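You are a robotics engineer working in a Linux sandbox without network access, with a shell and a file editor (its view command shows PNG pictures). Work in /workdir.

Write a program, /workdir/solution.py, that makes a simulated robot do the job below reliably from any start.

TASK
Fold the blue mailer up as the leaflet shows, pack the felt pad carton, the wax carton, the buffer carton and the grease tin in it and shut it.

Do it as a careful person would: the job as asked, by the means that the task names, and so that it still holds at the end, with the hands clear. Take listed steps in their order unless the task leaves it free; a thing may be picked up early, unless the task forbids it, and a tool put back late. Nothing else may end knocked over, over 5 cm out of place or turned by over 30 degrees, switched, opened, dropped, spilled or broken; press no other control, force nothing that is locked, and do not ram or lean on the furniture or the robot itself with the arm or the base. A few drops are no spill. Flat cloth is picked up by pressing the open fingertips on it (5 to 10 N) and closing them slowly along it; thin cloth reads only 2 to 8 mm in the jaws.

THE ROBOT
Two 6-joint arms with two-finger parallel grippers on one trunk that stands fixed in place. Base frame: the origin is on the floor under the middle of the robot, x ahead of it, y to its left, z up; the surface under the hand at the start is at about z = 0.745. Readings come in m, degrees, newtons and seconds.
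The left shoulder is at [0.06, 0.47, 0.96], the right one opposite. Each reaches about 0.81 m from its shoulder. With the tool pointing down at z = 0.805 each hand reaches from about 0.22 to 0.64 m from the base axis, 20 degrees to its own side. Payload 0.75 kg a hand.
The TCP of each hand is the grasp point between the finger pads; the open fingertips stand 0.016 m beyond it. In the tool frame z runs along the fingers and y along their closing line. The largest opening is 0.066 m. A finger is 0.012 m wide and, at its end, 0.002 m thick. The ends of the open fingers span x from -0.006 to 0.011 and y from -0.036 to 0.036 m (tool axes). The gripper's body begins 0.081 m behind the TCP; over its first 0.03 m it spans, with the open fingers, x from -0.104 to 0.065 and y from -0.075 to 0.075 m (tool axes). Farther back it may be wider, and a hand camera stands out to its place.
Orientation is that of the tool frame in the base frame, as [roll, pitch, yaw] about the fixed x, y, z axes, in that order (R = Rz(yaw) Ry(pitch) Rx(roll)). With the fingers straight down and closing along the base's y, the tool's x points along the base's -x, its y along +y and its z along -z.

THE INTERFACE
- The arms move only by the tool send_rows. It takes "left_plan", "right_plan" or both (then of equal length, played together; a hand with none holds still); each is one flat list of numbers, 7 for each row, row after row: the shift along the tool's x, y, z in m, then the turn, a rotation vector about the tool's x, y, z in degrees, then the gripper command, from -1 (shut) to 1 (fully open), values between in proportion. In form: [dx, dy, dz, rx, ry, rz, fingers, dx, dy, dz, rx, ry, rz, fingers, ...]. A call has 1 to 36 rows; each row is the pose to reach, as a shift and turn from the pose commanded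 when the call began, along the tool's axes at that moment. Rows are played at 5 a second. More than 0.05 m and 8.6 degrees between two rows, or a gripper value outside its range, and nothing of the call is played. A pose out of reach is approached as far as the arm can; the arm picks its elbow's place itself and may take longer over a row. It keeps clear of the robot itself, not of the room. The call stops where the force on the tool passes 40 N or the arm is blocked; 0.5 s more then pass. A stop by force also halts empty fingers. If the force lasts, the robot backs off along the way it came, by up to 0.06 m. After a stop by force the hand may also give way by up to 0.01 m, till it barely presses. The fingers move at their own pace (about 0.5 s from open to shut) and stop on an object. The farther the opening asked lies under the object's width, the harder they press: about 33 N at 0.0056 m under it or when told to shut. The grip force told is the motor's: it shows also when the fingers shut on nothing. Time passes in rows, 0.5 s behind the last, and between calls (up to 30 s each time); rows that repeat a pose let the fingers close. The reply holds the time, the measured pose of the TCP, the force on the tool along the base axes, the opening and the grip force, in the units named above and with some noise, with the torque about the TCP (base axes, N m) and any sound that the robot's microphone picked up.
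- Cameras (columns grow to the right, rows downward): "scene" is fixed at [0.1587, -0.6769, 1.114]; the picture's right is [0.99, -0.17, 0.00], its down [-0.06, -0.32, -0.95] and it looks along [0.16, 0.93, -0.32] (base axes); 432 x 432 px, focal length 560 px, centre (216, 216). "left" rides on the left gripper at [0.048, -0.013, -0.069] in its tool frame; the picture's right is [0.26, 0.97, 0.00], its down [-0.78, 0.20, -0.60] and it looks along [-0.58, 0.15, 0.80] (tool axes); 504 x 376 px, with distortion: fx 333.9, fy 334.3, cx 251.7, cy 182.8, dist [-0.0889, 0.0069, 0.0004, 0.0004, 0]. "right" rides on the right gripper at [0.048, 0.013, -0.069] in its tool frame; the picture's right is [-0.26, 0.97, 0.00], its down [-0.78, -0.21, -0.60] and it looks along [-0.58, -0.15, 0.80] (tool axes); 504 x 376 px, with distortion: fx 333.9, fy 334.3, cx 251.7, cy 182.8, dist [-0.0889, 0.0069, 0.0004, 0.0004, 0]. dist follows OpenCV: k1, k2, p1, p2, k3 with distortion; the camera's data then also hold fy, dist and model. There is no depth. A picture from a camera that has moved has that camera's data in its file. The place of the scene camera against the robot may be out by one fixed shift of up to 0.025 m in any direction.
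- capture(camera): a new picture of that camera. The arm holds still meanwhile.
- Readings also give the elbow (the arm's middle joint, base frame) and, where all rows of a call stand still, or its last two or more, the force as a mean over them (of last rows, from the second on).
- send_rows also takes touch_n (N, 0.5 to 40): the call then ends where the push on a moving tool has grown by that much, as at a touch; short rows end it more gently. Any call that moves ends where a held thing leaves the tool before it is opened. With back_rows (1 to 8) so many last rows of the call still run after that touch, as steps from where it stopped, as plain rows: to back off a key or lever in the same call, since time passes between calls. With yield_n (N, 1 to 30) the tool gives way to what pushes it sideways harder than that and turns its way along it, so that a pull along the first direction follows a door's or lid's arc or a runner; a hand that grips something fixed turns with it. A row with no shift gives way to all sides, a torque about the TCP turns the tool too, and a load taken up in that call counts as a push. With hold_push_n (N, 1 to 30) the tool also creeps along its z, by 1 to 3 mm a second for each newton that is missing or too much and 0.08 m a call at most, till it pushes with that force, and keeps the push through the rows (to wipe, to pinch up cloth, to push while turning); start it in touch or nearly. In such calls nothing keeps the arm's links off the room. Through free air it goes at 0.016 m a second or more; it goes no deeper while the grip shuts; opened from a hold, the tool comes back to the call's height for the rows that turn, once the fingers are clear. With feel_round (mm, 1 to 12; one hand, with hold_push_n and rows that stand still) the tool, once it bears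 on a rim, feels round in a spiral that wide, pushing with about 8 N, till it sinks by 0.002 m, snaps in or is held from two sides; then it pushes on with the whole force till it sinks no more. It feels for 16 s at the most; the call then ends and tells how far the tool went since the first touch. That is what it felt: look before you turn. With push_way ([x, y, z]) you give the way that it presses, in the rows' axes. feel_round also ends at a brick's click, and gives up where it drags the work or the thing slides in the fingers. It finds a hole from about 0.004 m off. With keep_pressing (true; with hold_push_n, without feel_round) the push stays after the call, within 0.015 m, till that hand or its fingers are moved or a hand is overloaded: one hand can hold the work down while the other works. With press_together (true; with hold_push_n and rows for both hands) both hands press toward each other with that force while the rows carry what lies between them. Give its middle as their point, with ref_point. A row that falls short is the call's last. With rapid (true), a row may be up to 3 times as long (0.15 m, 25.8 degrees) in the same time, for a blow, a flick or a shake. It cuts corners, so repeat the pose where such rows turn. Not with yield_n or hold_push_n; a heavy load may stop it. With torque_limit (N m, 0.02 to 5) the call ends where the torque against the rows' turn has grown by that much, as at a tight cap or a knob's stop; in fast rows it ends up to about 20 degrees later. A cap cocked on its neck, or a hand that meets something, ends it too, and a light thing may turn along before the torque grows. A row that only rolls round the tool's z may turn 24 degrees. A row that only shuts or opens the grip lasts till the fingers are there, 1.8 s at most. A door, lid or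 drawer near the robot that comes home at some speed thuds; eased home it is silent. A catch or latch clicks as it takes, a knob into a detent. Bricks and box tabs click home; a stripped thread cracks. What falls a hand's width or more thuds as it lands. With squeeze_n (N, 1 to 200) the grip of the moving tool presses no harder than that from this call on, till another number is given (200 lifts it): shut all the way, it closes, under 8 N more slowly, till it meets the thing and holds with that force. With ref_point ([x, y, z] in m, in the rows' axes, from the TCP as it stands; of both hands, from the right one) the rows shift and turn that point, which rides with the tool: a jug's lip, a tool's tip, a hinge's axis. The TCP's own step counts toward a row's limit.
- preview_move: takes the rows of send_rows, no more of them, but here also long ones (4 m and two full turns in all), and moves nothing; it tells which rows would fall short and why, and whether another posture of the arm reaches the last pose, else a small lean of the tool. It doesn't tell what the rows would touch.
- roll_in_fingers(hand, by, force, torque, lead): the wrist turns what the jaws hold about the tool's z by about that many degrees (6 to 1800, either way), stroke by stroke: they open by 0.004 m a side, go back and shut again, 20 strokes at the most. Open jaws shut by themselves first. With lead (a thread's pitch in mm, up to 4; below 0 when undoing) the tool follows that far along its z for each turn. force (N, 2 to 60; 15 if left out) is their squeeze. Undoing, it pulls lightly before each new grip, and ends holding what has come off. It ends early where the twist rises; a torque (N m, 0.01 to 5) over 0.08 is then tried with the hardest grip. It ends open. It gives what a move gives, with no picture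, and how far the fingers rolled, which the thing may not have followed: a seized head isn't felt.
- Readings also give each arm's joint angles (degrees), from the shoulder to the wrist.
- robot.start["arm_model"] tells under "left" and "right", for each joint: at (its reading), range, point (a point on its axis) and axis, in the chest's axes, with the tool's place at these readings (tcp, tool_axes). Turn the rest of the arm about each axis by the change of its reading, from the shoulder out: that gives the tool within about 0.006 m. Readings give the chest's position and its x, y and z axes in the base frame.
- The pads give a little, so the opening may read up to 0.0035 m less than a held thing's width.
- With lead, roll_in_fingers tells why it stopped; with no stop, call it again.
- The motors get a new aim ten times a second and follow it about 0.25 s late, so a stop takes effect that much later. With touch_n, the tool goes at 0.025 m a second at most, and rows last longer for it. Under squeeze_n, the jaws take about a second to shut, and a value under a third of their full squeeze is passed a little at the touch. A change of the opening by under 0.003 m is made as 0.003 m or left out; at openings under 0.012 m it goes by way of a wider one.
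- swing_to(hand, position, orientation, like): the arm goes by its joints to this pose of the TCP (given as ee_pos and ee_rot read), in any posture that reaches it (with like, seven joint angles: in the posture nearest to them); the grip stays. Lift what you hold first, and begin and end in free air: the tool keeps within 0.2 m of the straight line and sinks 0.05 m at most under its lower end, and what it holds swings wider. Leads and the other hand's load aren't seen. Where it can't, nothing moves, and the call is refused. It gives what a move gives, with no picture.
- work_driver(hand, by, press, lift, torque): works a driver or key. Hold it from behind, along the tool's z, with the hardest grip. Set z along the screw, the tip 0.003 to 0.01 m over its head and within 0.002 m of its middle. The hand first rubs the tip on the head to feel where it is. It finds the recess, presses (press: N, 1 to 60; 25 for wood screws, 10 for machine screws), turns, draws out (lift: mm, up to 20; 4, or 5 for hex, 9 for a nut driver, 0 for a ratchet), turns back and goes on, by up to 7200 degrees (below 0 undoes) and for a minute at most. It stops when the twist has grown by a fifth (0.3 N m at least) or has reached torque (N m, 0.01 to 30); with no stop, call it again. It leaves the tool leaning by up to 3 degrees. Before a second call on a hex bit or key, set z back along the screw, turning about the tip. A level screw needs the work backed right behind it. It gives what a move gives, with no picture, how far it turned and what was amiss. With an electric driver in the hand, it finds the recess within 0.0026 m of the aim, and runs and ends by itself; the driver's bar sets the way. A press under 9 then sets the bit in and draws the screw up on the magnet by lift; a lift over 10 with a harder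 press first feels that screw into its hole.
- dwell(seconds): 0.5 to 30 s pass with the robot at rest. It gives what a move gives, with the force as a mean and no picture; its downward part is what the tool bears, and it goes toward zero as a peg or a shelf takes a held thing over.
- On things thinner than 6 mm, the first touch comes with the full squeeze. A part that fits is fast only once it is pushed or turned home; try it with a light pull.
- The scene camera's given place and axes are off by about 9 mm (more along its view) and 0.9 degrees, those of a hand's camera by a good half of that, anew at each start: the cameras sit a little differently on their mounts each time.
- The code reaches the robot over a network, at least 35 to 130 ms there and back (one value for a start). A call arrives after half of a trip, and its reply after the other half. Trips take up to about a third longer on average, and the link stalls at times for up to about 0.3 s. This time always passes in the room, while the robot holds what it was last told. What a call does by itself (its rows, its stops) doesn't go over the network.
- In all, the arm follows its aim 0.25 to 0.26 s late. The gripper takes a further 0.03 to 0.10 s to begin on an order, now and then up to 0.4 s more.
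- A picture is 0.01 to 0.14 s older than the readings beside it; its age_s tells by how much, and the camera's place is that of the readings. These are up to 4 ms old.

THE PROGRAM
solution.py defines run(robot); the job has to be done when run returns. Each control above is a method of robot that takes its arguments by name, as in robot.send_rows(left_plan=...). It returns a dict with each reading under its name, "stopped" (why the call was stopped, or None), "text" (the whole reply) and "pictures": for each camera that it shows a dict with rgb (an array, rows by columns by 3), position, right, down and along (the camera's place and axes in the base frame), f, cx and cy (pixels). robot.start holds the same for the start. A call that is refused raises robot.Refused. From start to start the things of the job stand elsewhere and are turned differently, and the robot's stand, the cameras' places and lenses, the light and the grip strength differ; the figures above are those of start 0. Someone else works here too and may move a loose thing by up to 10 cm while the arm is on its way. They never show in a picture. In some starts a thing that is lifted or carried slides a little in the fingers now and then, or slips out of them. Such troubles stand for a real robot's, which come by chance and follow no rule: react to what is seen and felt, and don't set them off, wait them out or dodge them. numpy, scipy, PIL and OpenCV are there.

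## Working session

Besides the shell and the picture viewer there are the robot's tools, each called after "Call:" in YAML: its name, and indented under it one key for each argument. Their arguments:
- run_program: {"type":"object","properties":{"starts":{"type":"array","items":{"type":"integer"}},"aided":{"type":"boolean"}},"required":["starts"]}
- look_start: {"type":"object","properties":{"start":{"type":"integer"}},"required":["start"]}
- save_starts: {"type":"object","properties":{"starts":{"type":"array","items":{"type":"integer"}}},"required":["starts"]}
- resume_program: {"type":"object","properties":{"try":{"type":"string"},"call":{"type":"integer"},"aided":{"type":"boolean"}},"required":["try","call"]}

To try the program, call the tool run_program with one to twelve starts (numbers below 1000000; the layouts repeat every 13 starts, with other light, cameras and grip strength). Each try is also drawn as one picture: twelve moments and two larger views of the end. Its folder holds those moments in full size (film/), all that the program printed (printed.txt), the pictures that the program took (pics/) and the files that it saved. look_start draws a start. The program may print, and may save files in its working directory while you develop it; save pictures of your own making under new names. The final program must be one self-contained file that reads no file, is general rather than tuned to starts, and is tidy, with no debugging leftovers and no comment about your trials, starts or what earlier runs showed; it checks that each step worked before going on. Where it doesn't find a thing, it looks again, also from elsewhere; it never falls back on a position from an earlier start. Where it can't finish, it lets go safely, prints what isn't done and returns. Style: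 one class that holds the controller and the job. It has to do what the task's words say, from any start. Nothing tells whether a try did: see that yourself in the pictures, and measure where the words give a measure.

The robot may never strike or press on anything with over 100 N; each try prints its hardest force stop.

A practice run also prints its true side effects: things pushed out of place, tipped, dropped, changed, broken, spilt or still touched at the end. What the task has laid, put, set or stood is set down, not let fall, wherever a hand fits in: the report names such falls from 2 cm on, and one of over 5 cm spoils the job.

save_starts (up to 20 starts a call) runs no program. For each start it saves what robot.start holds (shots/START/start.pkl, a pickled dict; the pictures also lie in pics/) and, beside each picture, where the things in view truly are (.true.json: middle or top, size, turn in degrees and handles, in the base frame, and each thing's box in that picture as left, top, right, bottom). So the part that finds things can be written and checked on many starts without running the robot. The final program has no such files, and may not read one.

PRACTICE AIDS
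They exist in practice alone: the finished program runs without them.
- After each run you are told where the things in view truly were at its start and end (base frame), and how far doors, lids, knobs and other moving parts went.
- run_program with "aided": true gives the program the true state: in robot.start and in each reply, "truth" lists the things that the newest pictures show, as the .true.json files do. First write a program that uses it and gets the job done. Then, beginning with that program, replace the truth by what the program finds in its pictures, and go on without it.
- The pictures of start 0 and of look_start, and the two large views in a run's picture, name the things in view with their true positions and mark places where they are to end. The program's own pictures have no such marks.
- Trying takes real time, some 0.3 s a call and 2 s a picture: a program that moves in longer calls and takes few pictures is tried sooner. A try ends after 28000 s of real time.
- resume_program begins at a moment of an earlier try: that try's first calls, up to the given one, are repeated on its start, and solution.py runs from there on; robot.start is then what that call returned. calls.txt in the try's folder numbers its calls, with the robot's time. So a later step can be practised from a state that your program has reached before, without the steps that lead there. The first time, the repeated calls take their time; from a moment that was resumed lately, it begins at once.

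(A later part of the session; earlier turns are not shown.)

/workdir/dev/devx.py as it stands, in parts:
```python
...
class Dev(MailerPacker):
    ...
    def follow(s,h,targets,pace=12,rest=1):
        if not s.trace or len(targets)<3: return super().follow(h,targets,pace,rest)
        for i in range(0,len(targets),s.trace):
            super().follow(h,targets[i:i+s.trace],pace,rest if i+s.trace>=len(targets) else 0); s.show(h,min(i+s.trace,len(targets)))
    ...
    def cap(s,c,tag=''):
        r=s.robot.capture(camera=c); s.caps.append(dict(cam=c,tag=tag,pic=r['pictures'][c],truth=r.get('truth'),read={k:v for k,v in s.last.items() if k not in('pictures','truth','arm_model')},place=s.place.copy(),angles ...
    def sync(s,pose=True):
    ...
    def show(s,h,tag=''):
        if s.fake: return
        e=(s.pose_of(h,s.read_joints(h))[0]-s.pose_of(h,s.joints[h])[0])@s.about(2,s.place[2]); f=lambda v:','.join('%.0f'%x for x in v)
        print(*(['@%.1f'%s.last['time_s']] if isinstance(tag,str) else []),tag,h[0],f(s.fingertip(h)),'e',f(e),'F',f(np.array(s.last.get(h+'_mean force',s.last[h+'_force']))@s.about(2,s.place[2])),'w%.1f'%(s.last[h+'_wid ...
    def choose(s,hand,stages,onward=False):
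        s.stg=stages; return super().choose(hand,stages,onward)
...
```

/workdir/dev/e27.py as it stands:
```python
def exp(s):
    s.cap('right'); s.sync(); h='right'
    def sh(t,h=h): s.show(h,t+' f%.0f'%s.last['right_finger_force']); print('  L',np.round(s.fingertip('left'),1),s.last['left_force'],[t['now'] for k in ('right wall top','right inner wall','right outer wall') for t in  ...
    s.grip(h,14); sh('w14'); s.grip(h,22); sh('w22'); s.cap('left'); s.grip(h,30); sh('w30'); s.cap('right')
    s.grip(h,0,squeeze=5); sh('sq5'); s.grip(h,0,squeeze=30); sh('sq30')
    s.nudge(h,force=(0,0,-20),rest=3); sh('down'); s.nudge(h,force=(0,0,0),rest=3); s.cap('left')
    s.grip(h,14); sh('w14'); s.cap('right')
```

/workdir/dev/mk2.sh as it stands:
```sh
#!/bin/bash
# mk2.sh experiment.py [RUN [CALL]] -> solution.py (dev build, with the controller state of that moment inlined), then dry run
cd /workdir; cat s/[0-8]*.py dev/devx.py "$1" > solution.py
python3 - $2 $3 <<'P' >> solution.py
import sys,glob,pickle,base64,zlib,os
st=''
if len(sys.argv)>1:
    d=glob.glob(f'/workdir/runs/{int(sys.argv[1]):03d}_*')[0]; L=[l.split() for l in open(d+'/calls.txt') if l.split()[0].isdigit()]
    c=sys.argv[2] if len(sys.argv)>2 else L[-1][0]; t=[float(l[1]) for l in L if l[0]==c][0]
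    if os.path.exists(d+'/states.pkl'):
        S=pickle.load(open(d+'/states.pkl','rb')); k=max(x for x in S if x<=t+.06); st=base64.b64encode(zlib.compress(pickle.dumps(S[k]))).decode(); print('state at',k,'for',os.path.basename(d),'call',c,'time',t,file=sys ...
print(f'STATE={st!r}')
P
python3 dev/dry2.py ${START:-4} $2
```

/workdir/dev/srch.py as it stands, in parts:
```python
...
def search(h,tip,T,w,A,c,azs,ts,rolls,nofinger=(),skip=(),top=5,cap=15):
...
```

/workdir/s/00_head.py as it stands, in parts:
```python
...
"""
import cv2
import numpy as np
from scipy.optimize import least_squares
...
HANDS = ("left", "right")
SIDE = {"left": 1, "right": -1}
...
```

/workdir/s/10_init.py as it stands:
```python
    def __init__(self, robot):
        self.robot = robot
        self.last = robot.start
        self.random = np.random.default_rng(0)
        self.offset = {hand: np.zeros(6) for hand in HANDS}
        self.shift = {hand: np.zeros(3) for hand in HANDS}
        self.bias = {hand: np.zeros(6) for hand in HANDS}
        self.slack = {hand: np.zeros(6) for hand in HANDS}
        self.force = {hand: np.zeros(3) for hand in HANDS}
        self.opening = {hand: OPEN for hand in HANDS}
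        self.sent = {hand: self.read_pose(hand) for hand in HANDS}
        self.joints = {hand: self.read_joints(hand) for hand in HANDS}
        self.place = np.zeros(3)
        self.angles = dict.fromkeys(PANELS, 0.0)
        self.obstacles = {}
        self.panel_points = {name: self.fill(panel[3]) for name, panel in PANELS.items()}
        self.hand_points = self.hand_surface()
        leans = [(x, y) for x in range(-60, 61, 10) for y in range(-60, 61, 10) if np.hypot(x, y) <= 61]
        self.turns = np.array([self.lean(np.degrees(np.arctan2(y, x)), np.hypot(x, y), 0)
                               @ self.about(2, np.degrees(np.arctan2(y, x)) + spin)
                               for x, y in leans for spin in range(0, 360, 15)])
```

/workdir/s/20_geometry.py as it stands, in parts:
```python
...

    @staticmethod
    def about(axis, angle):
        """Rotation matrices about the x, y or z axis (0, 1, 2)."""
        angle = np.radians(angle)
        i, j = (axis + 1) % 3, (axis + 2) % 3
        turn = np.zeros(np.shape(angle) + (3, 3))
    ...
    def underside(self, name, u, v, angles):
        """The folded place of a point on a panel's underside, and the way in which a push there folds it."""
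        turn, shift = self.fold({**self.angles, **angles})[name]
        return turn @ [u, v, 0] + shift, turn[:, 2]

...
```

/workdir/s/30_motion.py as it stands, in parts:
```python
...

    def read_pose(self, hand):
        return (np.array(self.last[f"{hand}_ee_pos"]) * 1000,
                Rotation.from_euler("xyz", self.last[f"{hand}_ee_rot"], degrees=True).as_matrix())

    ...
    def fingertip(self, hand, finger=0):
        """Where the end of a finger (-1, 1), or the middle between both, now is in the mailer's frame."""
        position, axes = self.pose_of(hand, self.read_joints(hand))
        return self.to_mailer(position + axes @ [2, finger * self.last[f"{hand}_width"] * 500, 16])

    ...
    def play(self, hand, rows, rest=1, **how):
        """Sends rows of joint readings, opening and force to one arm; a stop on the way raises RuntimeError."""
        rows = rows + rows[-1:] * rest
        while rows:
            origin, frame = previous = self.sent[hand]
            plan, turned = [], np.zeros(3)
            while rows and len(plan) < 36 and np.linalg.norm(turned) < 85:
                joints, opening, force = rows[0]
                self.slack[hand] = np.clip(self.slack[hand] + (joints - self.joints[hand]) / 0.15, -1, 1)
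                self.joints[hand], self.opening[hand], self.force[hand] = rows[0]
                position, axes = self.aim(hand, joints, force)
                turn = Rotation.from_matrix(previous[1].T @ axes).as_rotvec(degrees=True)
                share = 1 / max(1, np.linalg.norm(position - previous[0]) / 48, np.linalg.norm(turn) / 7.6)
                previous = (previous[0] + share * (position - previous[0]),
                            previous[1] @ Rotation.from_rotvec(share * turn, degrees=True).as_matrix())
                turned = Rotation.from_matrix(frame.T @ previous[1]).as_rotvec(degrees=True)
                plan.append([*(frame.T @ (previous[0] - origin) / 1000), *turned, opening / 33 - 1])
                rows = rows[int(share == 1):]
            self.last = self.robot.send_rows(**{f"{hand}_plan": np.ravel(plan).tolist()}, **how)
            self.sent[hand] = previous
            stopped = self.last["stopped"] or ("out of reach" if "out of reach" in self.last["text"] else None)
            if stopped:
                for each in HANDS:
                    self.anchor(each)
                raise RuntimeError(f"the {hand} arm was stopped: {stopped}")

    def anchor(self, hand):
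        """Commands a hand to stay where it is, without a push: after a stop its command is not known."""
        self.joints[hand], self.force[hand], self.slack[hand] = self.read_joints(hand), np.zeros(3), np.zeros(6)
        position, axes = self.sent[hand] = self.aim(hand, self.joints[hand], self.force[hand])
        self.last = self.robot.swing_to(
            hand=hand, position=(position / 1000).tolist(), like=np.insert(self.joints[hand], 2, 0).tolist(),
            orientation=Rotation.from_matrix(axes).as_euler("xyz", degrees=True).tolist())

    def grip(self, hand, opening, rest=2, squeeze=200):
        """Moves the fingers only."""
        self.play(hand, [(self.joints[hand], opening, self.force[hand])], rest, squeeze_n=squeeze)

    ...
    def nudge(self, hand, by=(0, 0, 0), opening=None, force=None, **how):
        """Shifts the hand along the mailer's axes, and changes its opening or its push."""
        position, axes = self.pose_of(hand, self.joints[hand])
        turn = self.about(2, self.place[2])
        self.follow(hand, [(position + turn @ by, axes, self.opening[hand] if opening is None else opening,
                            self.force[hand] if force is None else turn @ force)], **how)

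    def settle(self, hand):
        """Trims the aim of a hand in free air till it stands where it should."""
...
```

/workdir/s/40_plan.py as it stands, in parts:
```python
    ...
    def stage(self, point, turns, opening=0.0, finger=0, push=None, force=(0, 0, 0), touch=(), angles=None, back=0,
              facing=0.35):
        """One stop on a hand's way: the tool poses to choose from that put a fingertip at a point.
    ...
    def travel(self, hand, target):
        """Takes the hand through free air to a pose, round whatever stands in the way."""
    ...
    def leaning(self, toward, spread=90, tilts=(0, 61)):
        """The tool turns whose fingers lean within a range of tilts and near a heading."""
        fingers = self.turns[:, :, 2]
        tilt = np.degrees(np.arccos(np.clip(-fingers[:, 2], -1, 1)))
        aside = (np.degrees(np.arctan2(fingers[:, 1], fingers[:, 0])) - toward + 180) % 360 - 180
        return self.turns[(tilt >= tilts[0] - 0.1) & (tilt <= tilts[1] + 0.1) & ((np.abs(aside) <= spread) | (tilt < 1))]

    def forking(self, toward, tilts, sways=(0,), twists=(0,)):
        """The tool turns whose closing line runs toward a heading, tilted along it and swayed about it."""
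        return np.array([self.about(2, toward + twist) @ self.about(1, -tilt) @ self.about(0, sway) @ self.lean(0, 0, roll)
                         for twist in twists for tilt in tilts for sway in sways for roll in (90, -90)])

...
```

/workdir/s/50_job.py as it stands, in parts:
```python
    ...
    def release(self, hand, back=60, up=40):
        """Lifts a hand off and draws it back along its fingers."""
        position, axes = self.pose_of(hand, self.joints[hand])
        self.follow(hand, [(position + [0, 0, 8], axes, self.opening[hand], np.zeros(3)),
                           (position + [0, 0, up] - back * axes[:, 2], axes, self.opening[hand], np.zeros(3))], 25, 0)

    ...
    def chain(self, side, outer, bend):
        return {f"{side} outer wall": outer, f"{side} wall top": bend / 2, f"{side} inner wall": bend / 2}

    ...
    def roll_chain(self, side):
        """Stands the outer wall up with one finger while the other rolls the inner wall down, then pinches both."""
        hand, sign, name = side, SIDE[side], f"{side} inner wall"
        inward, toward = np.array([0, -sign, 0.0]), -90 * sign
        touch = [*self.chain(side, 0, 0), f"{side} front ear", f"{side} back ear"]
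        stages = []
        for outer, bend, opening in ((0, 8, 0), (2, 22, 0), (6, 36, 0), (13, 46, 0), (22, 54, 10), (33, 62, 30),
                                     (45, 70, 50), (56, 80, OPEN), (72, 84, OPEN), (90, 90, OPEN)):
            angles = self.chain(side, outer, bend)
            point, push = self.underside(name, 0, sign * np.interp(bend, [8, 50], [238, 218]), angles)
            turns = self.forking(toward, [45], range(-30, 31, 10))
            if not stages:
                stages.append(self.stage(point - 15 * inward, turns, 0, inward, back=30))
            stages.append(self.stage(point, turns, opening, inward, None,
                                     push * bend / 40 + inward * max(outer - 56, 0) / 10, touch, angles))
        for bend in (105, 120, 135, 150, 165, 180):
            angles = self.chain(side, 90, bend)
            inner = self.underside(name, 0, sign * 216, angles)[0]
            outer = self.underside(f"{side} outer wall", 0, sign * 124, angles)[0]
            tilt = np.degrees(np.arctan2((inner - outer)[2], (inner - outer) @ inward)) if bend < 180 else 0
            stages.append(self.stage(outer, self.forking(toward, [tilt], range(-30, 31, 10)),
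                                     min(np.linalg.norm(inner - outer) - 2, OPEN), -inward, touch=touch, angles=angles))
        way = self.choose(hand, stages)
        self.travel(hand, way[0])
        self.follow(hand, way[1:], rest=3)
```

```bash
cd /workdir; sed -i "s/for t in s.last\['truth'\] if/for t in s.last['truth'] or [] if/" dev/e27.py; dev/mk2.sh dev/e27.py 52 225 | tail -1
```

```text
dry ok: robot 9 s, cpu 0.2 s, max rotvec step 5.6state at 392.2 for 052_start4 call 225 time 392.3
```

Call:
resume_program:
  try: "052_start4"
  call: 225
  aided: true

```text
start 4: the program ran to its end; ended at 404 s after 13 calls; force stops 0; side effects: spares box lid is still touched; spares box right roll is still touched; picture: runs/053_start4/film.png
truly, at the start (base frame, m): blue mailer middle [0.386, 0.152, 0.746], turned -84.0 degrees; felt pad carton middle [0.424, -0.345, 0.763], turned -169.0 degrees; blue mailer inside top [0.389, 0.152, 0.748], turned -84.0 degrees; wax carton middle [0.411, -0.278, 0.763], turned -169.0 degrees; buffer carton middle [0.398, -0.213, 0.763], turned -169.0 degrees; grease tin middle [0.343, -0.153, 0.763], turned -169.0 degrees; blue mailer front wall middle [0.292, 0.143, 0.746], turned to 0.0 degrees (shut 90.0, open 0.0); blue mailer right front ear middle [0.306, 0.016, 0.746], turned to -0.0 degrees (shut 90.0, open 0.0); blue mailer right outer wall middle [0.399, 0.017, 0.746], turned to 0.0 degrees (shut 90.0, open 0.0); blue mailer right wall top middle [0.402, -0.019, 0.746], turned to 0.0 degrees (shut 90.0, open 0.0); blue mailer back wall middle [0.479, 0.161, 0.746], turned to -0.0 degrees (shut 90.0, open 0.0); spares board middle [0.405, -0.249, 0.749], turned -169.0 degrees; blue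 mailer right back ear middle [0.49, 0.034, 0.746], turned to 0.0 degrees (shut 90.0, open 0.0); blue mailer left front ear middle [0.281, 0.27, 0.746], turned to -0.0 degrees (shut 90.0, open 0.0); blue mailer right inner wall middle [0.406, -0.054, 0.746], turned to 0.0 degrees (shut 90.0, open 0.0); blue mailer left outer wall middle [0.372, 0.287, 0.746], turned to 0.0 degrees (shut 90.0, open 0.0)
truly, at the end (base frame, m): blue mailer middle [0.4, 0.152, 0.746], turned -85.0 degrees; felt pad carton middle [0.424, -0.345, 0.763], turned -169.0 degrees; blue mailer inside top [0.404, 0.153, 0.748], turned -85.0 degrees; wax carton middle [0.411, -0.279, 0.763], turned -169.0 degrees; buffer carton middle [0.398, -0.214, 0.763], turned -169.0 degrees; grease tin middle [0.344, -0.153, 0.763], turned -169.0 degrees; blue mailer right inner wall middle [0.409, 0.058, 0.782], turned to 105.9 degrees (shut 90.0, open 0.0); blue mailer right outer wall middle [0.41, 0.049, 0.779], turned to 89.8 degrees (shut 90.0, open 0.0); blue mailer right wall top middle [0.41, 0.053, 0.813], turned to 70.3 degrees (shut 90.0, open 0.0); blue mailer right front ear middle [0.372, 0.049, 0.781], turned to 89.5 degrees (shut 90.0, open 0.0); blue mailer right back ear middle [0.448, 0.056, 0.781], turned to 89.5 degrees (shut 90.0, open 0.0); blue mailer right lid wing middle [0.494, 0.045, 0.87], turned to 1.0 degrees (shut 90.0, open 0.0); blue mailer front wall middle [0.335, 0.146, 0.779], turned to 83.2 degrees (shut 90.0, open 0.0); blue mailer back wall middle [0.465, 0.159, 0.779], turned to 83.1 degrees (shut 90.0, open 0.0); blue mailer lid middle [0.483, 0.16, 0.869], turned to -6.6 degrees (shut 90.0, open 0.0); blue mailer tuck flap middle [0.504, 0.162, 0.956], turned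 to -0.0 degrees (shut 90.0, open 0.0)
truly, parts that move: blue mailer front wall turns from 90 (shut) to 0 (open) degrees: 0 at the start, 0 to 83.3 on the way, 83.2 at the end; blue mailer right front ear turns from 90 (shut) to 0 (open) degrees: -0 at the start, -0 to 92.4 on the way, 89.5 at the end; blue mailer right outer wall turns from 90 (shut) to 0 (open) degrees: 0 at the start, 0 to 90.7 on the way, 89.8 at the end; blue mailer right wall top turns from 90 (shut) to 0 (open) degrees: 0 at the start, 0 to 71.5 on the way, 70.3 at the end; blue mailer back wall turns from 90 (shut) to 0 (open) degrees: -0 at the start, -0 to 83.2 on the way, 83.1 at the end; blue mailer right back ear turns from 90 (shut) to 0 (open) degrees: 0 at the start, 0 to 89.7 on the way, 89.5 at the end; blue mailer left front ear turns from 90 (shut) to 0 (open) degrees: -0 at the start, -0 to 80.4 on the way, 80.4 at the end; blue mailer right inner wall turns from 90 (shut) to 0 (open) degrees: 0 at the start, 0 to 124 on the way, 105.9 at the end
@393.9 w14 f0 r -14,-99,30 e 2,0,0 F -5,-8,1 w14.0  M400,152,6 riw=104 row=90 rwt=70 rfe=90 fw=83 bw=83 lid=-7 lfe=80
  L [  26.  -111.5   67.7] [-6.8, 1.9, 36.5] [70.5, 103.9, 90.0]
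@395.0 w22 f0 r -15,-99,31 e 1,-0,1 F -7,-11,2 w22.0 
  L [  26.1 -111.4   67.6] [-6.1, 2.1, 35.2] [71.2, 103.1, 89.9]
@396.6 w30 f0 r -15,-99,31 e 1,0,1 F -4,-6,2 w30.0  riw=103 rbe=90
  L [  26.2 -111.3   67.6] [-5.3, 2.2, 35.1] [71.5, 102.7, 89.9]
@399.0 sq5 f3 r -15,-98,30 e 1,1,0 F 1,-0,2 w13.1  M400,152,5
  L [  26.3 -111.3   67.6] [-5.8, 1.5, 34.7] [71.2, 102.9, 89.8]
@400.2 sq30 f29 r -15,-98,30 e 1,0,0 F 6,8,4 w11.6  riw=105
  L [  26.5 -111.3   67.4] [-5.8, 1.6, 35.6] [70.2, 104.9, 89.9]
@401.6 down f28 r -15,-98,30 e 1,1,0 F -1,-2,18 w11.3 
  L [  26.5 -111.3   67.4] [-6.1, 0.3, 34.9] [70.1, 105.3, 89.9]
@404.1 w14 f0 r -14,-98,30 e 2,1,0 F 1,1,2 w13.8 
  L [  26.5 -111.4   67.5] [-7.1, 1.5, 35.2] [70.3, 105.9, 89.8]
```

```bash
cd /workdir; python3 - <<'E'
import pickle,cv2,numpy as np
C=pickle.load(open('runs/053_start4/caps.pkl','rb'))
def crop(i,x0,y0,x1,y1,k):
    p=C[i]['pic']; im=p['rgb'][:,:,::-1]
    if p['down'][2]>0: im=im[::-1,::-1]
    im=(255*(im[y0:y1,x0:x1]/255.)**.55).astype(np.uint8); return cv2.resize(im,None,fx=k,fy=k,interpolation=cv2.INTER_CUBIC)
cv2.imwrite('/tmp/a.png',np.hstack([crop(1,404,216,504,376,3),crop(3,404,216,504,376,3),crop(2,160,136,460,376,2)]))
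E
```

```text
(no output)
```

View /tmp/a.png

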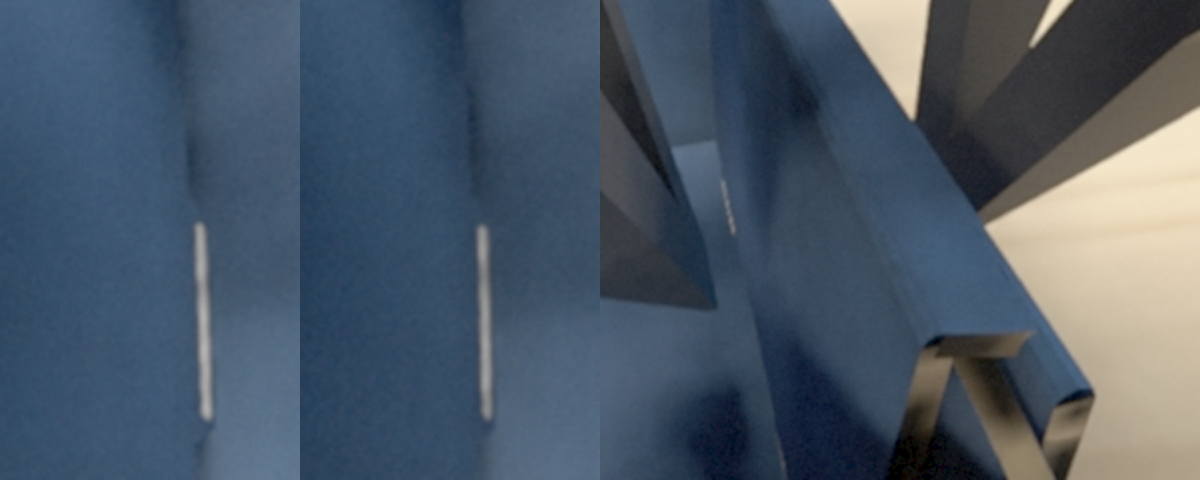

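```bash
cd /workdir; cat > dev/e27.py <<'E'
def exp(s):
    s.cap('right'); s.sync(); h='right'
    def sh(t,h=h): s.show(h,t+' f%.0f'%s.last['right_finger_force']); print('  L',np.round(s.fingertip('left'),1)[1:],s.last['left_force'][2],[t['now'] for k in ('right wall top','right inner wall','right outer wall') for t in s.last['truth'] or [] if k in t['name']])
    s.nudge(h,(0,0,-16),rest=2); sh('low')
    for q in (15,25,200): s.grip(h,0,squeeze=q); sh('sq%d'%q)
    s.cap('left'); s.grip(h,12); sh('w12'); s.cap('left'); s.grip(h,30); sh('w30')
    s.release('left'); sh('rel'); s.cap('right')
E
dev/mk2.sh dev/e27.py 53 | tail -1
```

```text
dry ok: robot 8 s, cpu 0.2 s, max rotvec step 6.1state at 404.1 for 053_start4 call 238 time 404.2
```

```bash
cd /workdir; tail -1 runs/053*/calls.txt
```

```text
238 404.2 s capture
```

Call:
resume_program:
  try: "053_start4"
  call: 238
  aided: true

```text
start 4: the program ran to its end; ended at 415 s after 11 calls; force stops 0; side effects: spares box front is still touched; picture: runs/054_start4/film.png
truly, at the start (base frame, m): blue mailer middle [0.386, 0.152, 0.746], turned -84.0 degrees; felt pad carton middle [0.424, -0.345, 0.763], turned -169.0 degrees; blue mailer inside top [0.389, 0.152, 0.748], turned -84.0 degrees; wax carton middle [0.411, -0.278, 0.763], turned -169.0 degrees; buffer carton middle [0.398, -0.213, 0.763], turned -169.0 degrees; grease tin middle [0.343, -0.153, 0.763], turned -169.0 degrees; blue mailer front wall middle [0.292, 0.143, 0.746], turned to 0.0 degrees (shut 90.0, open 0.0); blue mailer right front ear middle [0.306, 0.016, 0.746], turned to -0.0 degrees (shut 90.0, open 0.0); blue mailer right outer wall middle [0.399, 0.017, 0.746], turned to 0.0 degrees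 (shut 90.0, open 0.0); blue mailer right wall top middle [0.402, -0.019, 0.746], turned to 0.0 degrees (shut 90.0, open 0.0); blue mailer back wall middle [0.479, 0.161, 0.746], turned to -0.0 degrees (shut 90.0, open 0.0); spares board middle [0.405, -0.249, 0.749], turned -169.0 degrees; blue mailer right back ear middle [0.49, 0.034, 0.746], turned to 0.0 degrees (shut 90.0, open 0.0); blue mailer left front ear middle [0.281, 0.27, 0.746], turned to -0.0 degrees (shut 90.0, open 0.0); blue mailer right inner wall middle [0.406, -0.054, 0.746], turned to 0.0 degrees (shut 90.0, open 0.0); blue mailer left outer wall middle [0.372, 0.287, 0.746], turned to 0.0 degrees (shut 90.0, open 0.0)
truly, at the end (base frame, m): blue mailer middle [0.408, 0.158, 0.747], turned -89.0 degrees; felt pad carton middle [0.424, -0.345, 0.763], turned -169.0 degrees; wax carton middle [0.411, -0.279, 0.763], turned -169.0 degrees; buffer carton middle [0.398, -0.214, 0.763], turned -169.0 degrees; grease tin middle [0.344, -0.153, 0.763], turned -169.0 degrees; blue mailer right outer wall middle [0.41, 0.055, 0.779], turned to 89.6 degrees (shut 90.0, open 0.0); blue mailer right inner wall middle [0.41, 0.062, 0.781], turned to 98.2 degrees (shut 90.0, open 0.0); blue mailer right front ear middle [0.375, 0.058, 0.779], turned to 89.5 degrees (shut 90.0, open 0.0); blue mailer right wall top middle [0.41, 0.058, 0.812], turned to 81.0 degrees (shut 90.0, open 0.0); blue mailer right back ear middle [0.446, 0.059, 0.779], turned to 89.5 degrees (shut 90.0, open 0.0); blue mailer lid middle [0.477, 0.16, 0.871], turned to -1.7 degrees (shut 90.0, open 0.0); blue mailer right lid wing middle [0.479, 0.044, 0.872], turned to 1.0 degrees (shut 90.0, open 0.0); blue mailer tuck flap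 middle [0.484, 0.16, 0.96], turned to -0.0 degrees (shut 90.0, open 0.0); blue mailer front wall middle [0.345, 0.157, 0.779], turned to 87.8 degrees (shut 90.0, open 0.0); blue mailer back wall middle [0.471, 0.16, 0.779], turned to 87.4 degrees (shut 90.0, open 0.0); blue mailer left back ear middle [0.442, 0.265, 0.779], turned to 77.2 degrees (shut 90.0, open 0.0)
truly, parts that move: blue mailer front wall turns from 90 (shut) to 0 (open) degrees: 0 at the start, 0 to 87.8 on the way, 87.8 at the end; blue mailer right front ear turns from 90 (shut) to 0 (open) degrees: -0 at the start, -0 to 89.7 on the way, 89.5 at the end; blue mailer right outer wall turns from 90 (shut) to 0 (open) degrees: 0 at the start, 0 to 90.1 on the way, 89.6 at the end; blue mailer right wall top turns from 90 (shut) to 0 (open) degrees: 0 at the start, 0 to 82.1 on the way, 81 at the end; blue mailer back wall turns from 90 (shut) to 0 (open) degrees: -0 at the start, -0 to 87.4 on the way, 87.4 at the end; blue mailer right back ear turns from 90 (shut) to 0 (open) degrees: 0 at the start, 0 to 89.7 on the way, 89.5 at the end; blue mailer left front ear turns from 90 (shut) to 0 (open) degrees: -0 at the start, -0 to 80.4 on the way, 80.3 at the end; blue mailer right inner wall turns from 90 (shut) to 0 (open) degrees: 0 at the start, 0 to 113.2 on the way, 98.2 at the end
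@405.6 low f0 r -15,-98,17 e 1,1,3 F -0,-1,3 w13.8  M400,152,5 riw=106 row=90 rfe=90 rwt=70 rbe=90 fw=83 bw=83 lid=-7
  L [-111.3   67.6] 34.4 [70.3, 105.9, 89.8]
@407.2 sq15 f13 r -15,-98,17 e 2,0,3 F 0,0,5 w11.9 
  L [-111.4   67.6] 34.8 [69.7, 106.6, 89.8]
@408.9 sq25 f30 r -14,-99,17 e 2,-1,3 F 0,0,6 w8.4  M401,153,5 riw=110
  L [-111.1   67.5] 35.4 [70.4, 109.7, 89.9]
@410.0 sq200 f30 r -14,-99,17 e 2,-1,3 F -1,-2,6 w8.4 
  L [-111.1   67.4] 35.9 [70.6, 109.5, 89.9]
@411.2 w12 f0 r -17,-100,13 e -0,-1,-1 F -7,-11,3 w12.5  M401,153,5 riw=99 rwt=80 heard: click, click
  L [-110.7   66.7] 36.4 [80.0, 99.3, 90.0]
@412.7 w30 f0 r -16,-99,14 e 1,-0,-0 F -1,-2,2 w30.4  rwt=82 fw=88 lid=-8
  L [-110.5   66.5] 34.4 [82.1, 98.3, 90.0]
@414.5 rel f0 r -15,-99,14 e 1,-0,-0 F 2,1,3 w30.4  M408,158,1 riw=98 rwt=81 lid=-2 bw=87
  L [-55.1 134.5] -4.6 [81.0, 98.2, 89.6]
```

```bash
cd /workdir
cat > dev/e28.py <<'E'
def exp(s):
    s.cap('scene'); s.sync(); h='right'; side=h; sign=-1; inward=np.array([0,1.,0]); name='right inner wall'
    touch=[*s.chain(side,0,0),'right front ear','right back ear']
    def st(tilt,w,z,v=-106,F=(0,0,0),sw=range(-30,31,10),fi=-inward): return s.stage(np.array([0,v,z]),s.forking(90,[tilt],sw),w,fi,touch=touch,force=F)
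    def sh(t,h=h): s.show(h,t+' f%.0f'%s.last['right_finger_force'])
    way=s.choose(h,[st(*a) for a in ((38,60,22),(30,51,22),(22,40,24),(15,30,26),(8,20,28),(3,12,30),(0,6,30))],True)
    s.follow(h,way,rest=3); s.grip(h,0)
    s.angles.update({'right outer wall':90,'right wall top':55,'right inner wall':122})
    s.release('left',60,100); s.nudge(h,(0,-110,0),rest=2); s.cap('scene'); s.sync(); sh('moved')
    s.grip(h,14)
    s.follow(h,s.choose(h,[st(5,14,46,-100,fi=0,sw=(-10,0,10))],True),rest=1); s.settle(h); s.grip(h,0); s.cap('right'); sh('high')
    for t in (5,0,-5,-10,-15,-20,-25,-30):
        s.follow(h,s.choose(h,[st(t,0,46,-100,(0,0,-15),fi=0,sw=(-10,0,10))],True),rest=2); sh('t%d'%t)
    s.cap('right'); s.nudge(h,force=(0,0,0)); s.grip(h,30); sh('open'); s.cap('scene')
E
dev/mk2.sh dev/e28.py 47 205 | tail -4
```

```text
exp r cost 249 gap -4 | 26/11/153 rw:b[-101   20  -99] -2 lid:b[-101   20 -100] -2
exp r cost 30 gap -4 | 26/11/153 rw:b[-101   20  -99] -2 lid:b[-101   20 -100] -2
ERR the right arm cannot reach there
state at 368.4 for 047_start4 call 205 time 368.4
Traceback (most recent call last):
  File "/workdir/dev/dry2.py", line 24, in <module>
    os.chdir('/tmp'); t=time.time(); f=Fake(int(sys.argv[1])); runpy.run_path('/workdir/solution.py')['run'](f)
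                                                               ~~~~~~~~~~~~~~~~~~~~~~~~~~~~~~~~~~~~~~~~~~~~~^^^
  File "/workdir/solution.py", line 609, in run
    try: exp(s)
         ~~~^^^
  File "/workdir/solution.py", line 626, in exp
    s.follow(h,s.choose(h,[st(t,0,46,-100,(0,0,-15),fi=0,sw=(-10,0,10))],True),rest=2); sh('t%d'%t)
               ~~~~~~~~^^^^^^^^^^^^^^^^^^^^^^^^^^^^^^^^^^^^^^^^^^^^^^^^^^^^^^^
  File "/workdir/solution.py", line 591, in choose
    s.stg=stages; return super().choose(hand,stages,onward)
                         ~~~~~~~~~~~~~~^^^^^^^^^^^^^^^^^^^^
  File "/workdir/solution.py", line 351, in choose
    raise RuntimeError(f"the {hand} arm cannot reach there")
RuntimeError: the right arm cannot reach there
```

```bash
cd /workdir; sed -i "s/s.cap('scene'); s.sync(); sh('moved')/s.place[:2]+=s.about(2,s.place[2])[:2,:2]@[0,-110]; s.cap('scene'); s.sync(); sh('moved')/; s/sw=(-10,0,10)/sw=(-20,20)/g; s/,-25,-30)/,-25)/" dev/e28.py; dev/mk2.sh dev/e28.py 47 205 2>&1| tail -5
```

```text
exp r cost 15 gap 9 | -26/22/-153 lid:b[-122   14  -85] 11 flap:b[-123  -11  -87] 11
exp r cost 14 gap 9 | -35/25/-142 lid:b[-122    2  -86] 10 flap:b[-123  -23  -85] 11
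exp r cost 14 gap 8 | -43/28/-133 lid:b[-121   28  -87] 9 flap:b[-123  -24  -87] 11
exp r cost 18 gap 8 | -49/32/-126 lid:b[-122   16  -89] 10 flap:b[-123  -31  -86] 11
dry ok: robot 26 s, cpu 0.3 s, max rotvec step 5.6
```

Call:
resume_program:
  try: "047_start4"
  call: 205
  aided: true

```text
start 4: the program ran to its end; ended at 398 s after 24 calls; force stops 0; side effects: spares box right side is still touched; spares box right inner is still touched; picture: runs/055_start4/film.png
truly, at the start (base frame, m): blue mailer middle [0.386, 0.152, 0.746], turned -84.0 degrees; felt pad carton middle [0.424, -0.345, 0.763], turned -169.0 degrees; blue mailer inside top [0.389, 0.152, 0.748], turned -84.0 degrees; wax carton middle [0.411, -0.278, 0.763], turned -169.0 degrees; buffer carton middle [0.398, -0.213, 0.763], turned -169.0 degrees; grease tin middle [0.343, -0.153, 0.763], turned -169.0 degrees; blue mailer front wall middle [0.292, 0.143, 0.746], turned to 0.0 degrees (shut 90.0, open 0.0); blue mailer right front ear middle [0.306, 0.016, 0.746], turned to -0.0 degrees (shut 90.0, open 0.0); blue mailer right outer wall middle [0.399, 0.017, 0.746], turned to 0.0 degrees (shut 90.0, open 0.0); blue mailer right wall top middle [0.402, -0.019, 0.746], turned to 0.0 degrees (shut 90.0, open 0.0); blue mailer back wall middle [0.479, 0.161, 0.746], turned to -0.0 degrees (shut 90.0, open 0.0); spares board middle [0.405, -0.249, 0.749], turned -169.0 degrees; blue mailer right back ear middle [0.49, 0.034, 0.746], turned to 0.0 degrees (shut 90.0, open 0.0); blue mailer left front ear middle [0.281, 0.27, 0.746], turned to -0.0 degrees (shut 90.0, open 0.0); blue mailer right inner wall middle [0.406, -0.054, 0.746], turned to 0.0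 degrees (shut 90.0, open 0.0); blue mailer left outer wall middle [0.372, 0.287, 0.746], turned to 0.0 degrees (shut 90.0, open 0.0)
truly, at the end (base frame, m): blue mailer middle [0.413, 0.044, 0.756], turned -81.0 degrees; felt pad carton middle [0.424, -0.345, 0.763], turned -169.0 degrees; wax carton middle [0.411, -0.279, 0.763], turned -169.0 degrees; buffer carton middle [0.398, -0.214, 0.763], turned -169.0 degrees; grease tin middle [0.344, -0.153, 0.763], turned -169.0 degrees; blue mailer right inner wall middle [0.427, -0.041, 0.8], turned to 112.1 degrees (shut 90.0, open 0.0); blue mailer right wall top middle [0.429, -0.051, 0.829], turned to 51.6 degrees (shut 90.0, open 0.0); blue mailer right outer wall middle [0.429, -0.056, 0.795], turned to 89.5 degrees (shut 90.0, open 0.0); blue mailer right front ear middle [0.391, -0.058, 0.798], turned to 89.5 degrees (shut 90.0, open 0.0); blue mailer front wall middle [0.348, 0.037, 0.789], turned to 82.5 degrees (shut 90.0, open 0.0); blue mailer right lid wing middle [0.51, -0.05, 0.886], turned to 1.0 degrees (shut 90.0, open 0.0); blue mailer back wall middle [0.478, 0.057, 0.786], turned to 82.3 degrees (shut 90.0, open 0.0); blue mailer lid middle [0.492, 0.065, 0.877], turned to -0.2 degrees (shut 90.0, open 0.0); blue mailer left front ear middle [0.359, 0.144, 0.784], turned to 80.3 degrees (shut 90.0, open 0.0); blue mailer left back ear middle [0.435, 0.157, 0.782], turned to 77.1 degrees (shut 90.0, open 0.0); blue mailer left inner wall middle [0.381, 0.249, 0.749], turned to 0.7 degrees (shut 90.0, open 0.0)
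truly, parts that move: blue mailer front wall turns from 90 (shut) to 0 (open) degrees: 0 at the start, 0 to 82.6 on the way, 82.5 at the end; blue mailer right front ear turns from 90 (shut) to 0 (open) degrees: -0 at the start, -0 to 92.4 on the way, 89.5 at the end; blue mailer right outer wall turns from 90 (shut) to 0 (open) degrees: 0 at the start, 0 to 90.7 on the way, 89.5 at the end; blue mailer right wall top turns from 90 (shut) to 0 (open) degrees: 0 at the start, 0 to 64 on the way, 51.6 at the end; blue mailer back wall turns from 90 (shut) to 0 (open) degrees: -0 at the start, -0 to 82.6 on the way, 82.3 at the end; blue mailer right back ear turns from 90 (shut) to 0 (open) degrees: 0 at the start, 0 to 92.4 on the way, 90 at the end; blue mailer left front ear turns from 90 (shut) to 0 (open) degrees: -0 at the start, -0 to 80.4 on the way, 80.3 at the end; blue mailer right inner wall turns from 90 (shut) to 0 (open) degrees: 0 at the start, 0 to 123.9 on the way, 112.1 at the end
@378.7 moved f25 r 2,-99,29 e -1,2,-1 F 7,8,-0 w8.0  M410,46,8 riw=121 row=90 rwt=58 rfe=90 rw=1 fw=82 bw=82 lfe=80 lbe=77
@385.7 high f23 r -0,-99,47 e -0,1,1 F -6,-5,0 w8.1  M403,46,6 t17
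@386.9 t5 f23 r -7,-100,38 e -7,0,-8 F -1,2,8 w8.1  M398,44,8 t9 rwt=59
@388.2 t0 f23 r -10,-105,32 e -9,-5,-14 F -6,-5,5 w8.3  M400,38,8 t3 riw=120
@389.4 t-5 f26 r -10,-106,31 e -9,-6,-15 F -6,-7,4 w8.9  M400,37,8 t2 rwt=61
@390.6 t-10 f28 r -7,-103,36 e -6,-3,-10 F -8,-8,7 w9.8  M404,41,8 t2 riw=118 low=2
@391.7 t-15 f30 r -5,-100,39 e -5,-0,-7 F -8,-9,8 w11.9  M406,44,8 t3 rwt=62 low=3
@393.4 t-20 f30 r -4,-99,40 e -3,1,-6 F -8,-10,8 w14.9  M408,46,8 t3 riw=117 rwt=63
@395.1 t-25 f30 r -3,-98,39 e -2,1,-6 F -7,-9,9 w17.9  M409,49,8 t3
@397.4 open f1 r 2,-97,49 e 2,3,3 F 3,3,1 w30.2  M413,44,9 t4 riw=112 rwt=52
```

```bash
cd /workdir
python3 - <<'E'
p='s/00_head.py'; t=open(p).read(); t=t.replace('239.2','238.6'); open(p,'w').write(t)
p='s/50_job.py'; t=open(p).read(); t=t.replace('239.2','238.6')
i=t.index('        for bend in (105, 120')
t=t[:i]+'''        way = self.choose(hand, stages + self.ridge_stages(side))
        self.travel(hand, way[0])
        self.follow(hand, way[1:], rest=3)

    def ridge_stages(self, side):
        """The way of the fork from the upright outer wall to where its upper finger lies across the ridge."""
        inward = np.array([0, -SIDE[side], 0.0])
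        touch = [*self.chain(side, 0, 0), f"{side} front ear", f"{side} back ear"]
        return [self.stage(np.array([0, 0, height]) - 105.5 * inward, self.forking(-90 * SIDE[side], [tilt], range(-20, 21, 10)),
                           opening, -inward, None, [0, 0, -press], touch, self.chain(side, 90, bend))
                for tilt, opening, height, bend, press in ((48, 56, 25, 105, 0), (54, 47, 28, 118, 0), (60, 40, 29, 125, 10))]

    def lock_side(self, side):
        """Pushes the inner wall upright with one hand while the other presses the ridge till the tabs click."""
        other, sign, name = HANDS[side == "left"], SIDE[side], f"{side} inner wall"
        outward = np.array([0, sign, 0.0])
        self.angles.update({f"{side} outer wall": 90, f"{side} wall top": 30, name: 98})
        self.release(other, 20, 40)
        turns, stages = self.leaning(90 * sign, 40, (30, 55)), []
        for top, inner, force in ((30, 85, 0), (30, 98, 2), (30, 112, 4), (35, 122, 6), (50, 120, 9), (62, 118, 11)):
            angles = {f"{side} wall top": top, name: inner}
            point, push = self.underside(name, 0, sign * 225, angles)
            stages.append(self.stage(point, turns, push=push, force=force * push, touch=[name], angles=angles))
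        way = self.choose(other, stages)
        self.travel(other, way[0])
        self.follow(other, way[1:], rest=2)
        self.show(other, 'pushed')
        self.nudge(other, force=7 * outward - [0, 0, 5], rest=2)
        self.show(other, 'relaxed')
        for press in (16, 22, 28):
            self.nudge(side, force=(0, 0, -press), rest=2)
            self.show(side, 'press')
            if "click" in self.last["text"]:
                break


'''
open(p,'w').write(t)
E
cat > dev/e29.py <<'E'
def exp(s):
    s.cap('scene'); s.sync(); h='right'
    s.follow(h,s.choose(h,s.ridge_stages(h),True),rest=3); s.show(h,'fork'); s.cap('right'); s.sync()
    s.lock_side(h); s.cap('right'); s.cap('left'); s.cap('scene')
    s.release('left',40,40); s.release(h,50,20); s.cap('scene'); s.show(h,'end')
E
dev/mk2.sh dev/e29.py 47 205 2>&1| tail -5
```

```text
state at 368.4 for 047_start4 call 205 time 368.4
exp r cost 9 gap 12 15 23 | 77/49/99 90/54/90 90/60/90
lock_side l cost 25 gap 18 16 14 14 11 5 | -76/41/76 -76/41/76 -76/41/76 -76/41/76 right:f 6 fw:b[-56 -31 -84] 12
dry ok: robot 16 s, cpu 0.7 s, max rotvec step 7.6
```

Call:
resume_program:
  try: "047_start4"
  call: 205
  aided: true

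```text
start 4: the program ran to its end; ended at 372 s after 5 calls; force stops 0; side effects: spares box is still touched; spares box right side is still touched; spares box right inner is still touched; picture: runs/056_start4/film.png
truly, at the start (base frame, m): blue mailer middle [0.386, 0.152, 0.746], turned -84.0 degrees; felt pad carton middle [0.424, -0.345, 0.763], turned -169.0 degrees; blue mailer inside top [0.389, 0.152, 0.748], turned -84.0 degrees; wax carton middle [0.411, -0.278, 0.763], turned -169.0 degrees; buffer carton middle [0.398, -0.213, 0.763], turned -169.0 degrees; grease tin middle [0.343, -0.153, 0.763], turned -169.0 degrees; blue mailer front wall middle [0.292, 0.143, 0.746], turned to 0.0 degrees (shut 90.0, open 0.0); blue mailer right front ear middle [0.306, 0.016, 0.746], turned to -0.0 degrees (shut 90.0, open 0.0); blue mailer right outer wall middle [0.399, 0.017, 0.746], turned to 0.0 degrees (shut 90.0, open 0.0); blue mailer right wall top middle [0.402, -0.019, 0.746], turned to 0.0 degrees (shut 90.0, open 0.0); blue mailer back wall middle [0.479, 0.161, 0.746], turned to -0.0 degrees (shut 90.0, open 0.0); spares board middle [0.405, -0.249, 0.749], turned -169.0 degrees; blue mailer right back ear middle [0.49, 0.034, 0.746], turned to 0.0 degrees (shut 90.0, open 0.0); blue mailer left front ear middle [0.281, 0.27, 0.746], turned to -0.0 degrees (shut 90.0, open 0.0); blue mailer right inner wall middle [0.406, -0.054, 0.746], turned to 0.0 degrees (shut 90.0, open 0.0); blue mailer left outer wall middle [0.372, 0.287, 0.746], turned to 0.0 degrees (shut 90.0, open 0.0)
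truly, at the end (base frame, m): blue mailer middle [0.397, 0.157, 0.746], turned -81.0 degrees; felt pad carton middle [0.424, -0.345, 0.763], turned -169.0 degrees; blue mailer inside top [0.401, 0.157, 0.748], turned -81.0 degrees; wax carton middle [0.411, -0.279, 0.763], turned -169.0 degrees; buffer carton middle [0.398, -0.214, 0.763], turned -169.0 degrees; grease tin middle [0.344, -0.153, 0.763], turned -169.0 degrees; blue mailer right wall top middle [0.413, 0.051, 0.815], turned to 13.4 degrees (shut 90.0, open 0.0); blue mailer right outer wall middle [0.412, 0.052, 0.779], turned to 86.0 degrees (shut 90.0, open 0.0); blue mailer right inner wall middle [0.408, 0.078, 0.802], turned to 111.1 degrees (shut 90.0, open 0.0); blue mailer right front ear middle [0.372, 0.051, 0.782], turned to 88.6 degrees (shut 90.0, open 0.0); blue mailer left front ear middle [0.341, 0.254, 0.782], turned to 80.4 degrees (shut 90.0, open 0.0); blue mailer front wall middle [0.33, 0.147, 0.778], turned to 80.0 degrees (shut 90.0, open 0.0); blue mailer left back ear middle [0.421, 0.267, 0.782], turned to 77.3 degrees (shut 90.0, open 0.0); blue mailer left outer wall middle [0.376, 0.291, 0.747], turned to 0.0 degrees (shut 90.0, open 0.0); blue mailer back wall middle [0.463, 0.167, 0.779], turned to 80.0 degrees (shut 90.0, open 0.0); blue mailer right lid wing middle [0.496, 0.054, 0.87], turned to 1.1 degrees (shut 90.0, open 0.0)
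truly, parts that move: blue mailer front wall turns from 90 (shut) to 0 (open) degrees: 0 at the start, 0 to 80 on the way, 80 at the end; blue mailer right front ear turns from 90 (shut) to 0 (open) degrees: -0 at the start, -0 to 92.4 on the way, 88.6 at the end; blue mailer right outer wall turns from 90 (shut) to 0 (open) degrees: 0 at the start, 0 to 90.7 on the way, 86 at the end; blue mailer right wall top turns from 90 (shut) to 0 (open) degrees: 0 at the start, 0 to 18.2 on the way, 13.4 at the end; blue mailer back wall turns from 90 (shut) to 0 (open) degrees: -0 at the start, -0 to 80 on the way, 80 at the end; blue mailer right back ear turns from 90 (shut) to 0 (open) degrees: 0 at the start, 0 to 92.4 on the way, 88.6 at the end; blue mailer left front ear turns from 90 (shut) to 0 (open) degrees: -0 at the start, -0 to 80.4 on the way, 80.4 at the end; blue mailer right inner wall turns from 90 (shut) to 0 (open) degrees: 0 at the start, 0 to 111.1 on the way, 111.1 at the end
ERR the right arm was stopped: stopped in row 7 (right hand): the held thing left the tool; the commanded pose is now the measured one
 M397,157,9 rwt=13 row=86 riw=111 rfe=89 lfe=80 fw=80 lbe=77 bw=80 rw=1
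```

```bash
cd /workdir; python3 - <<'E'
p='s/30_motion.py'; t=open(p).read()
old=t[t.index('            stopped = self.last["stopped"] or'):t.index('    def anchor(')]
new='''            stopped = self.last["stopped"] or ("out of reach" if "out of reach" in self.last["text"] else None)
            if stopped:
                aims = {each: (self.joints[each], self.opening[each], self.force[each]) for each in HANDS}
                for each in HANDS:
                    self.anchor(each)
                if "left the tool" not in stopped or self.carried:
                    raise RuntimeError(f"the {hand} arm was stopped: {stopped}")
                self.play(self.other(hand), [aims[self.other(hand)]], 0)
                rows = batch[int(re.search(r"row (\\d+)", stopped)[1]) - 1:] + rows

'''
t=t.replace(old,new)
t=t.replace("plan, turned = [], np.zeros(3)","plan, batch, turned = [], [], np.zeros(3)")
t=t.replace("                rows = rows[int(share == 1):]","                batch.append(rows[0])\n                rows = rows[int(share == 1):]")
t=t.replace("    def read_pose(self","    @staticmethod\n    def other(hand):\n        return HANDS[hand == \"left\"]\n\n    def read_pose(self")
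open(p,'w').write(t)
p='s/00_head.py'; t=open(p).read(); t=t.replace('import cv2\n','import re\n\nimport cv2\n'); open(p,'w').write(t)
p='s/10_init.py'; t=open(p).read(); t=t.replace("        self.obstacles = {}\n","        self.obstacles = {}\n        self.carried = None\n"); open(p,'w').write(t)
p='s/50_job.py'; t=open(p).read()
t=t.replace("((48, 56, 25, 105, 0), (54, 47, 28, 118, 0), (60, 40, 29, 125, 10))","((45, 53, 24, 110, 0), (50, 40, 27, 130, 0), (60, 40, 29, 125, 5))")
t=t.replace('''        way = self.choose(hand, stages + self.ridge_stages(side))
        self.travel(hand, way[0])
        self.follow(hand, way[1:], rest=3)
''','''        way = self.choose(hand, stages + self.ridge_stages(side))
        self.travel(hand, way[0])
        self.follow(hand, way[1:len(stages)])
        for stop in way[len(stages):]:
            self.grip(hand, stop[2], 0)
            self.follow(hand, [stop])
''')
t=t.replace('''        self.angles.update({f"{side} outer wall": 90, f"{side} wall top": 30, name: 98})''','''        self.angles.update({f"{side} outer wall": 90, f"{side} wall top": 20, name: 108})''')
t=t.replace("((30, 85, 0), (30, 98, 2), (30, 112, 4), (35, 122, 6), (50, 120, 9), (62, 118, 11))","((20, 92, 0), (20, 108, 2), (20, 125, 4), (35, 124, 8), (50, 122, 12), (60, 120, 15))")
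open(p,'w').write(t)
E
cat > dev/e29.py <<'E'
def exp(s):
    s.cap('scene'); s.sync(); h='right'
    for stop in s.choose(h,s.ridge_stages(h),True): s.grip(h,stop[2],0); s.follow(h,[stop]); s.show(h,'fork f%.0f'%s.last['right_finger_force'])
    s.cap('right'); s.sync(); s.trace=2
    s.lock_side(h); s.cap('right'); s.cap('left'); s.cap('scene')
    s.release('left',40,40); s.release(h,50,20); s.cap('scene'); s.show(h,'end')
E
dev/mk2.sh dev/e29.py 47 205 2>&1| tail -3
```

```text
exp r cost 7 gap 20 19 23 | 63/48/109 77/51/98 90/60/90
lock_side l cost 27 gap 17 16 14 14 10 5 | -76/41/76 -76/41/76 -76/41/76 -76/41/76 right:f 6 row:f 12
dry ok: robot 20 s, cpu 0.7 s, max rotvec step 7.0
```

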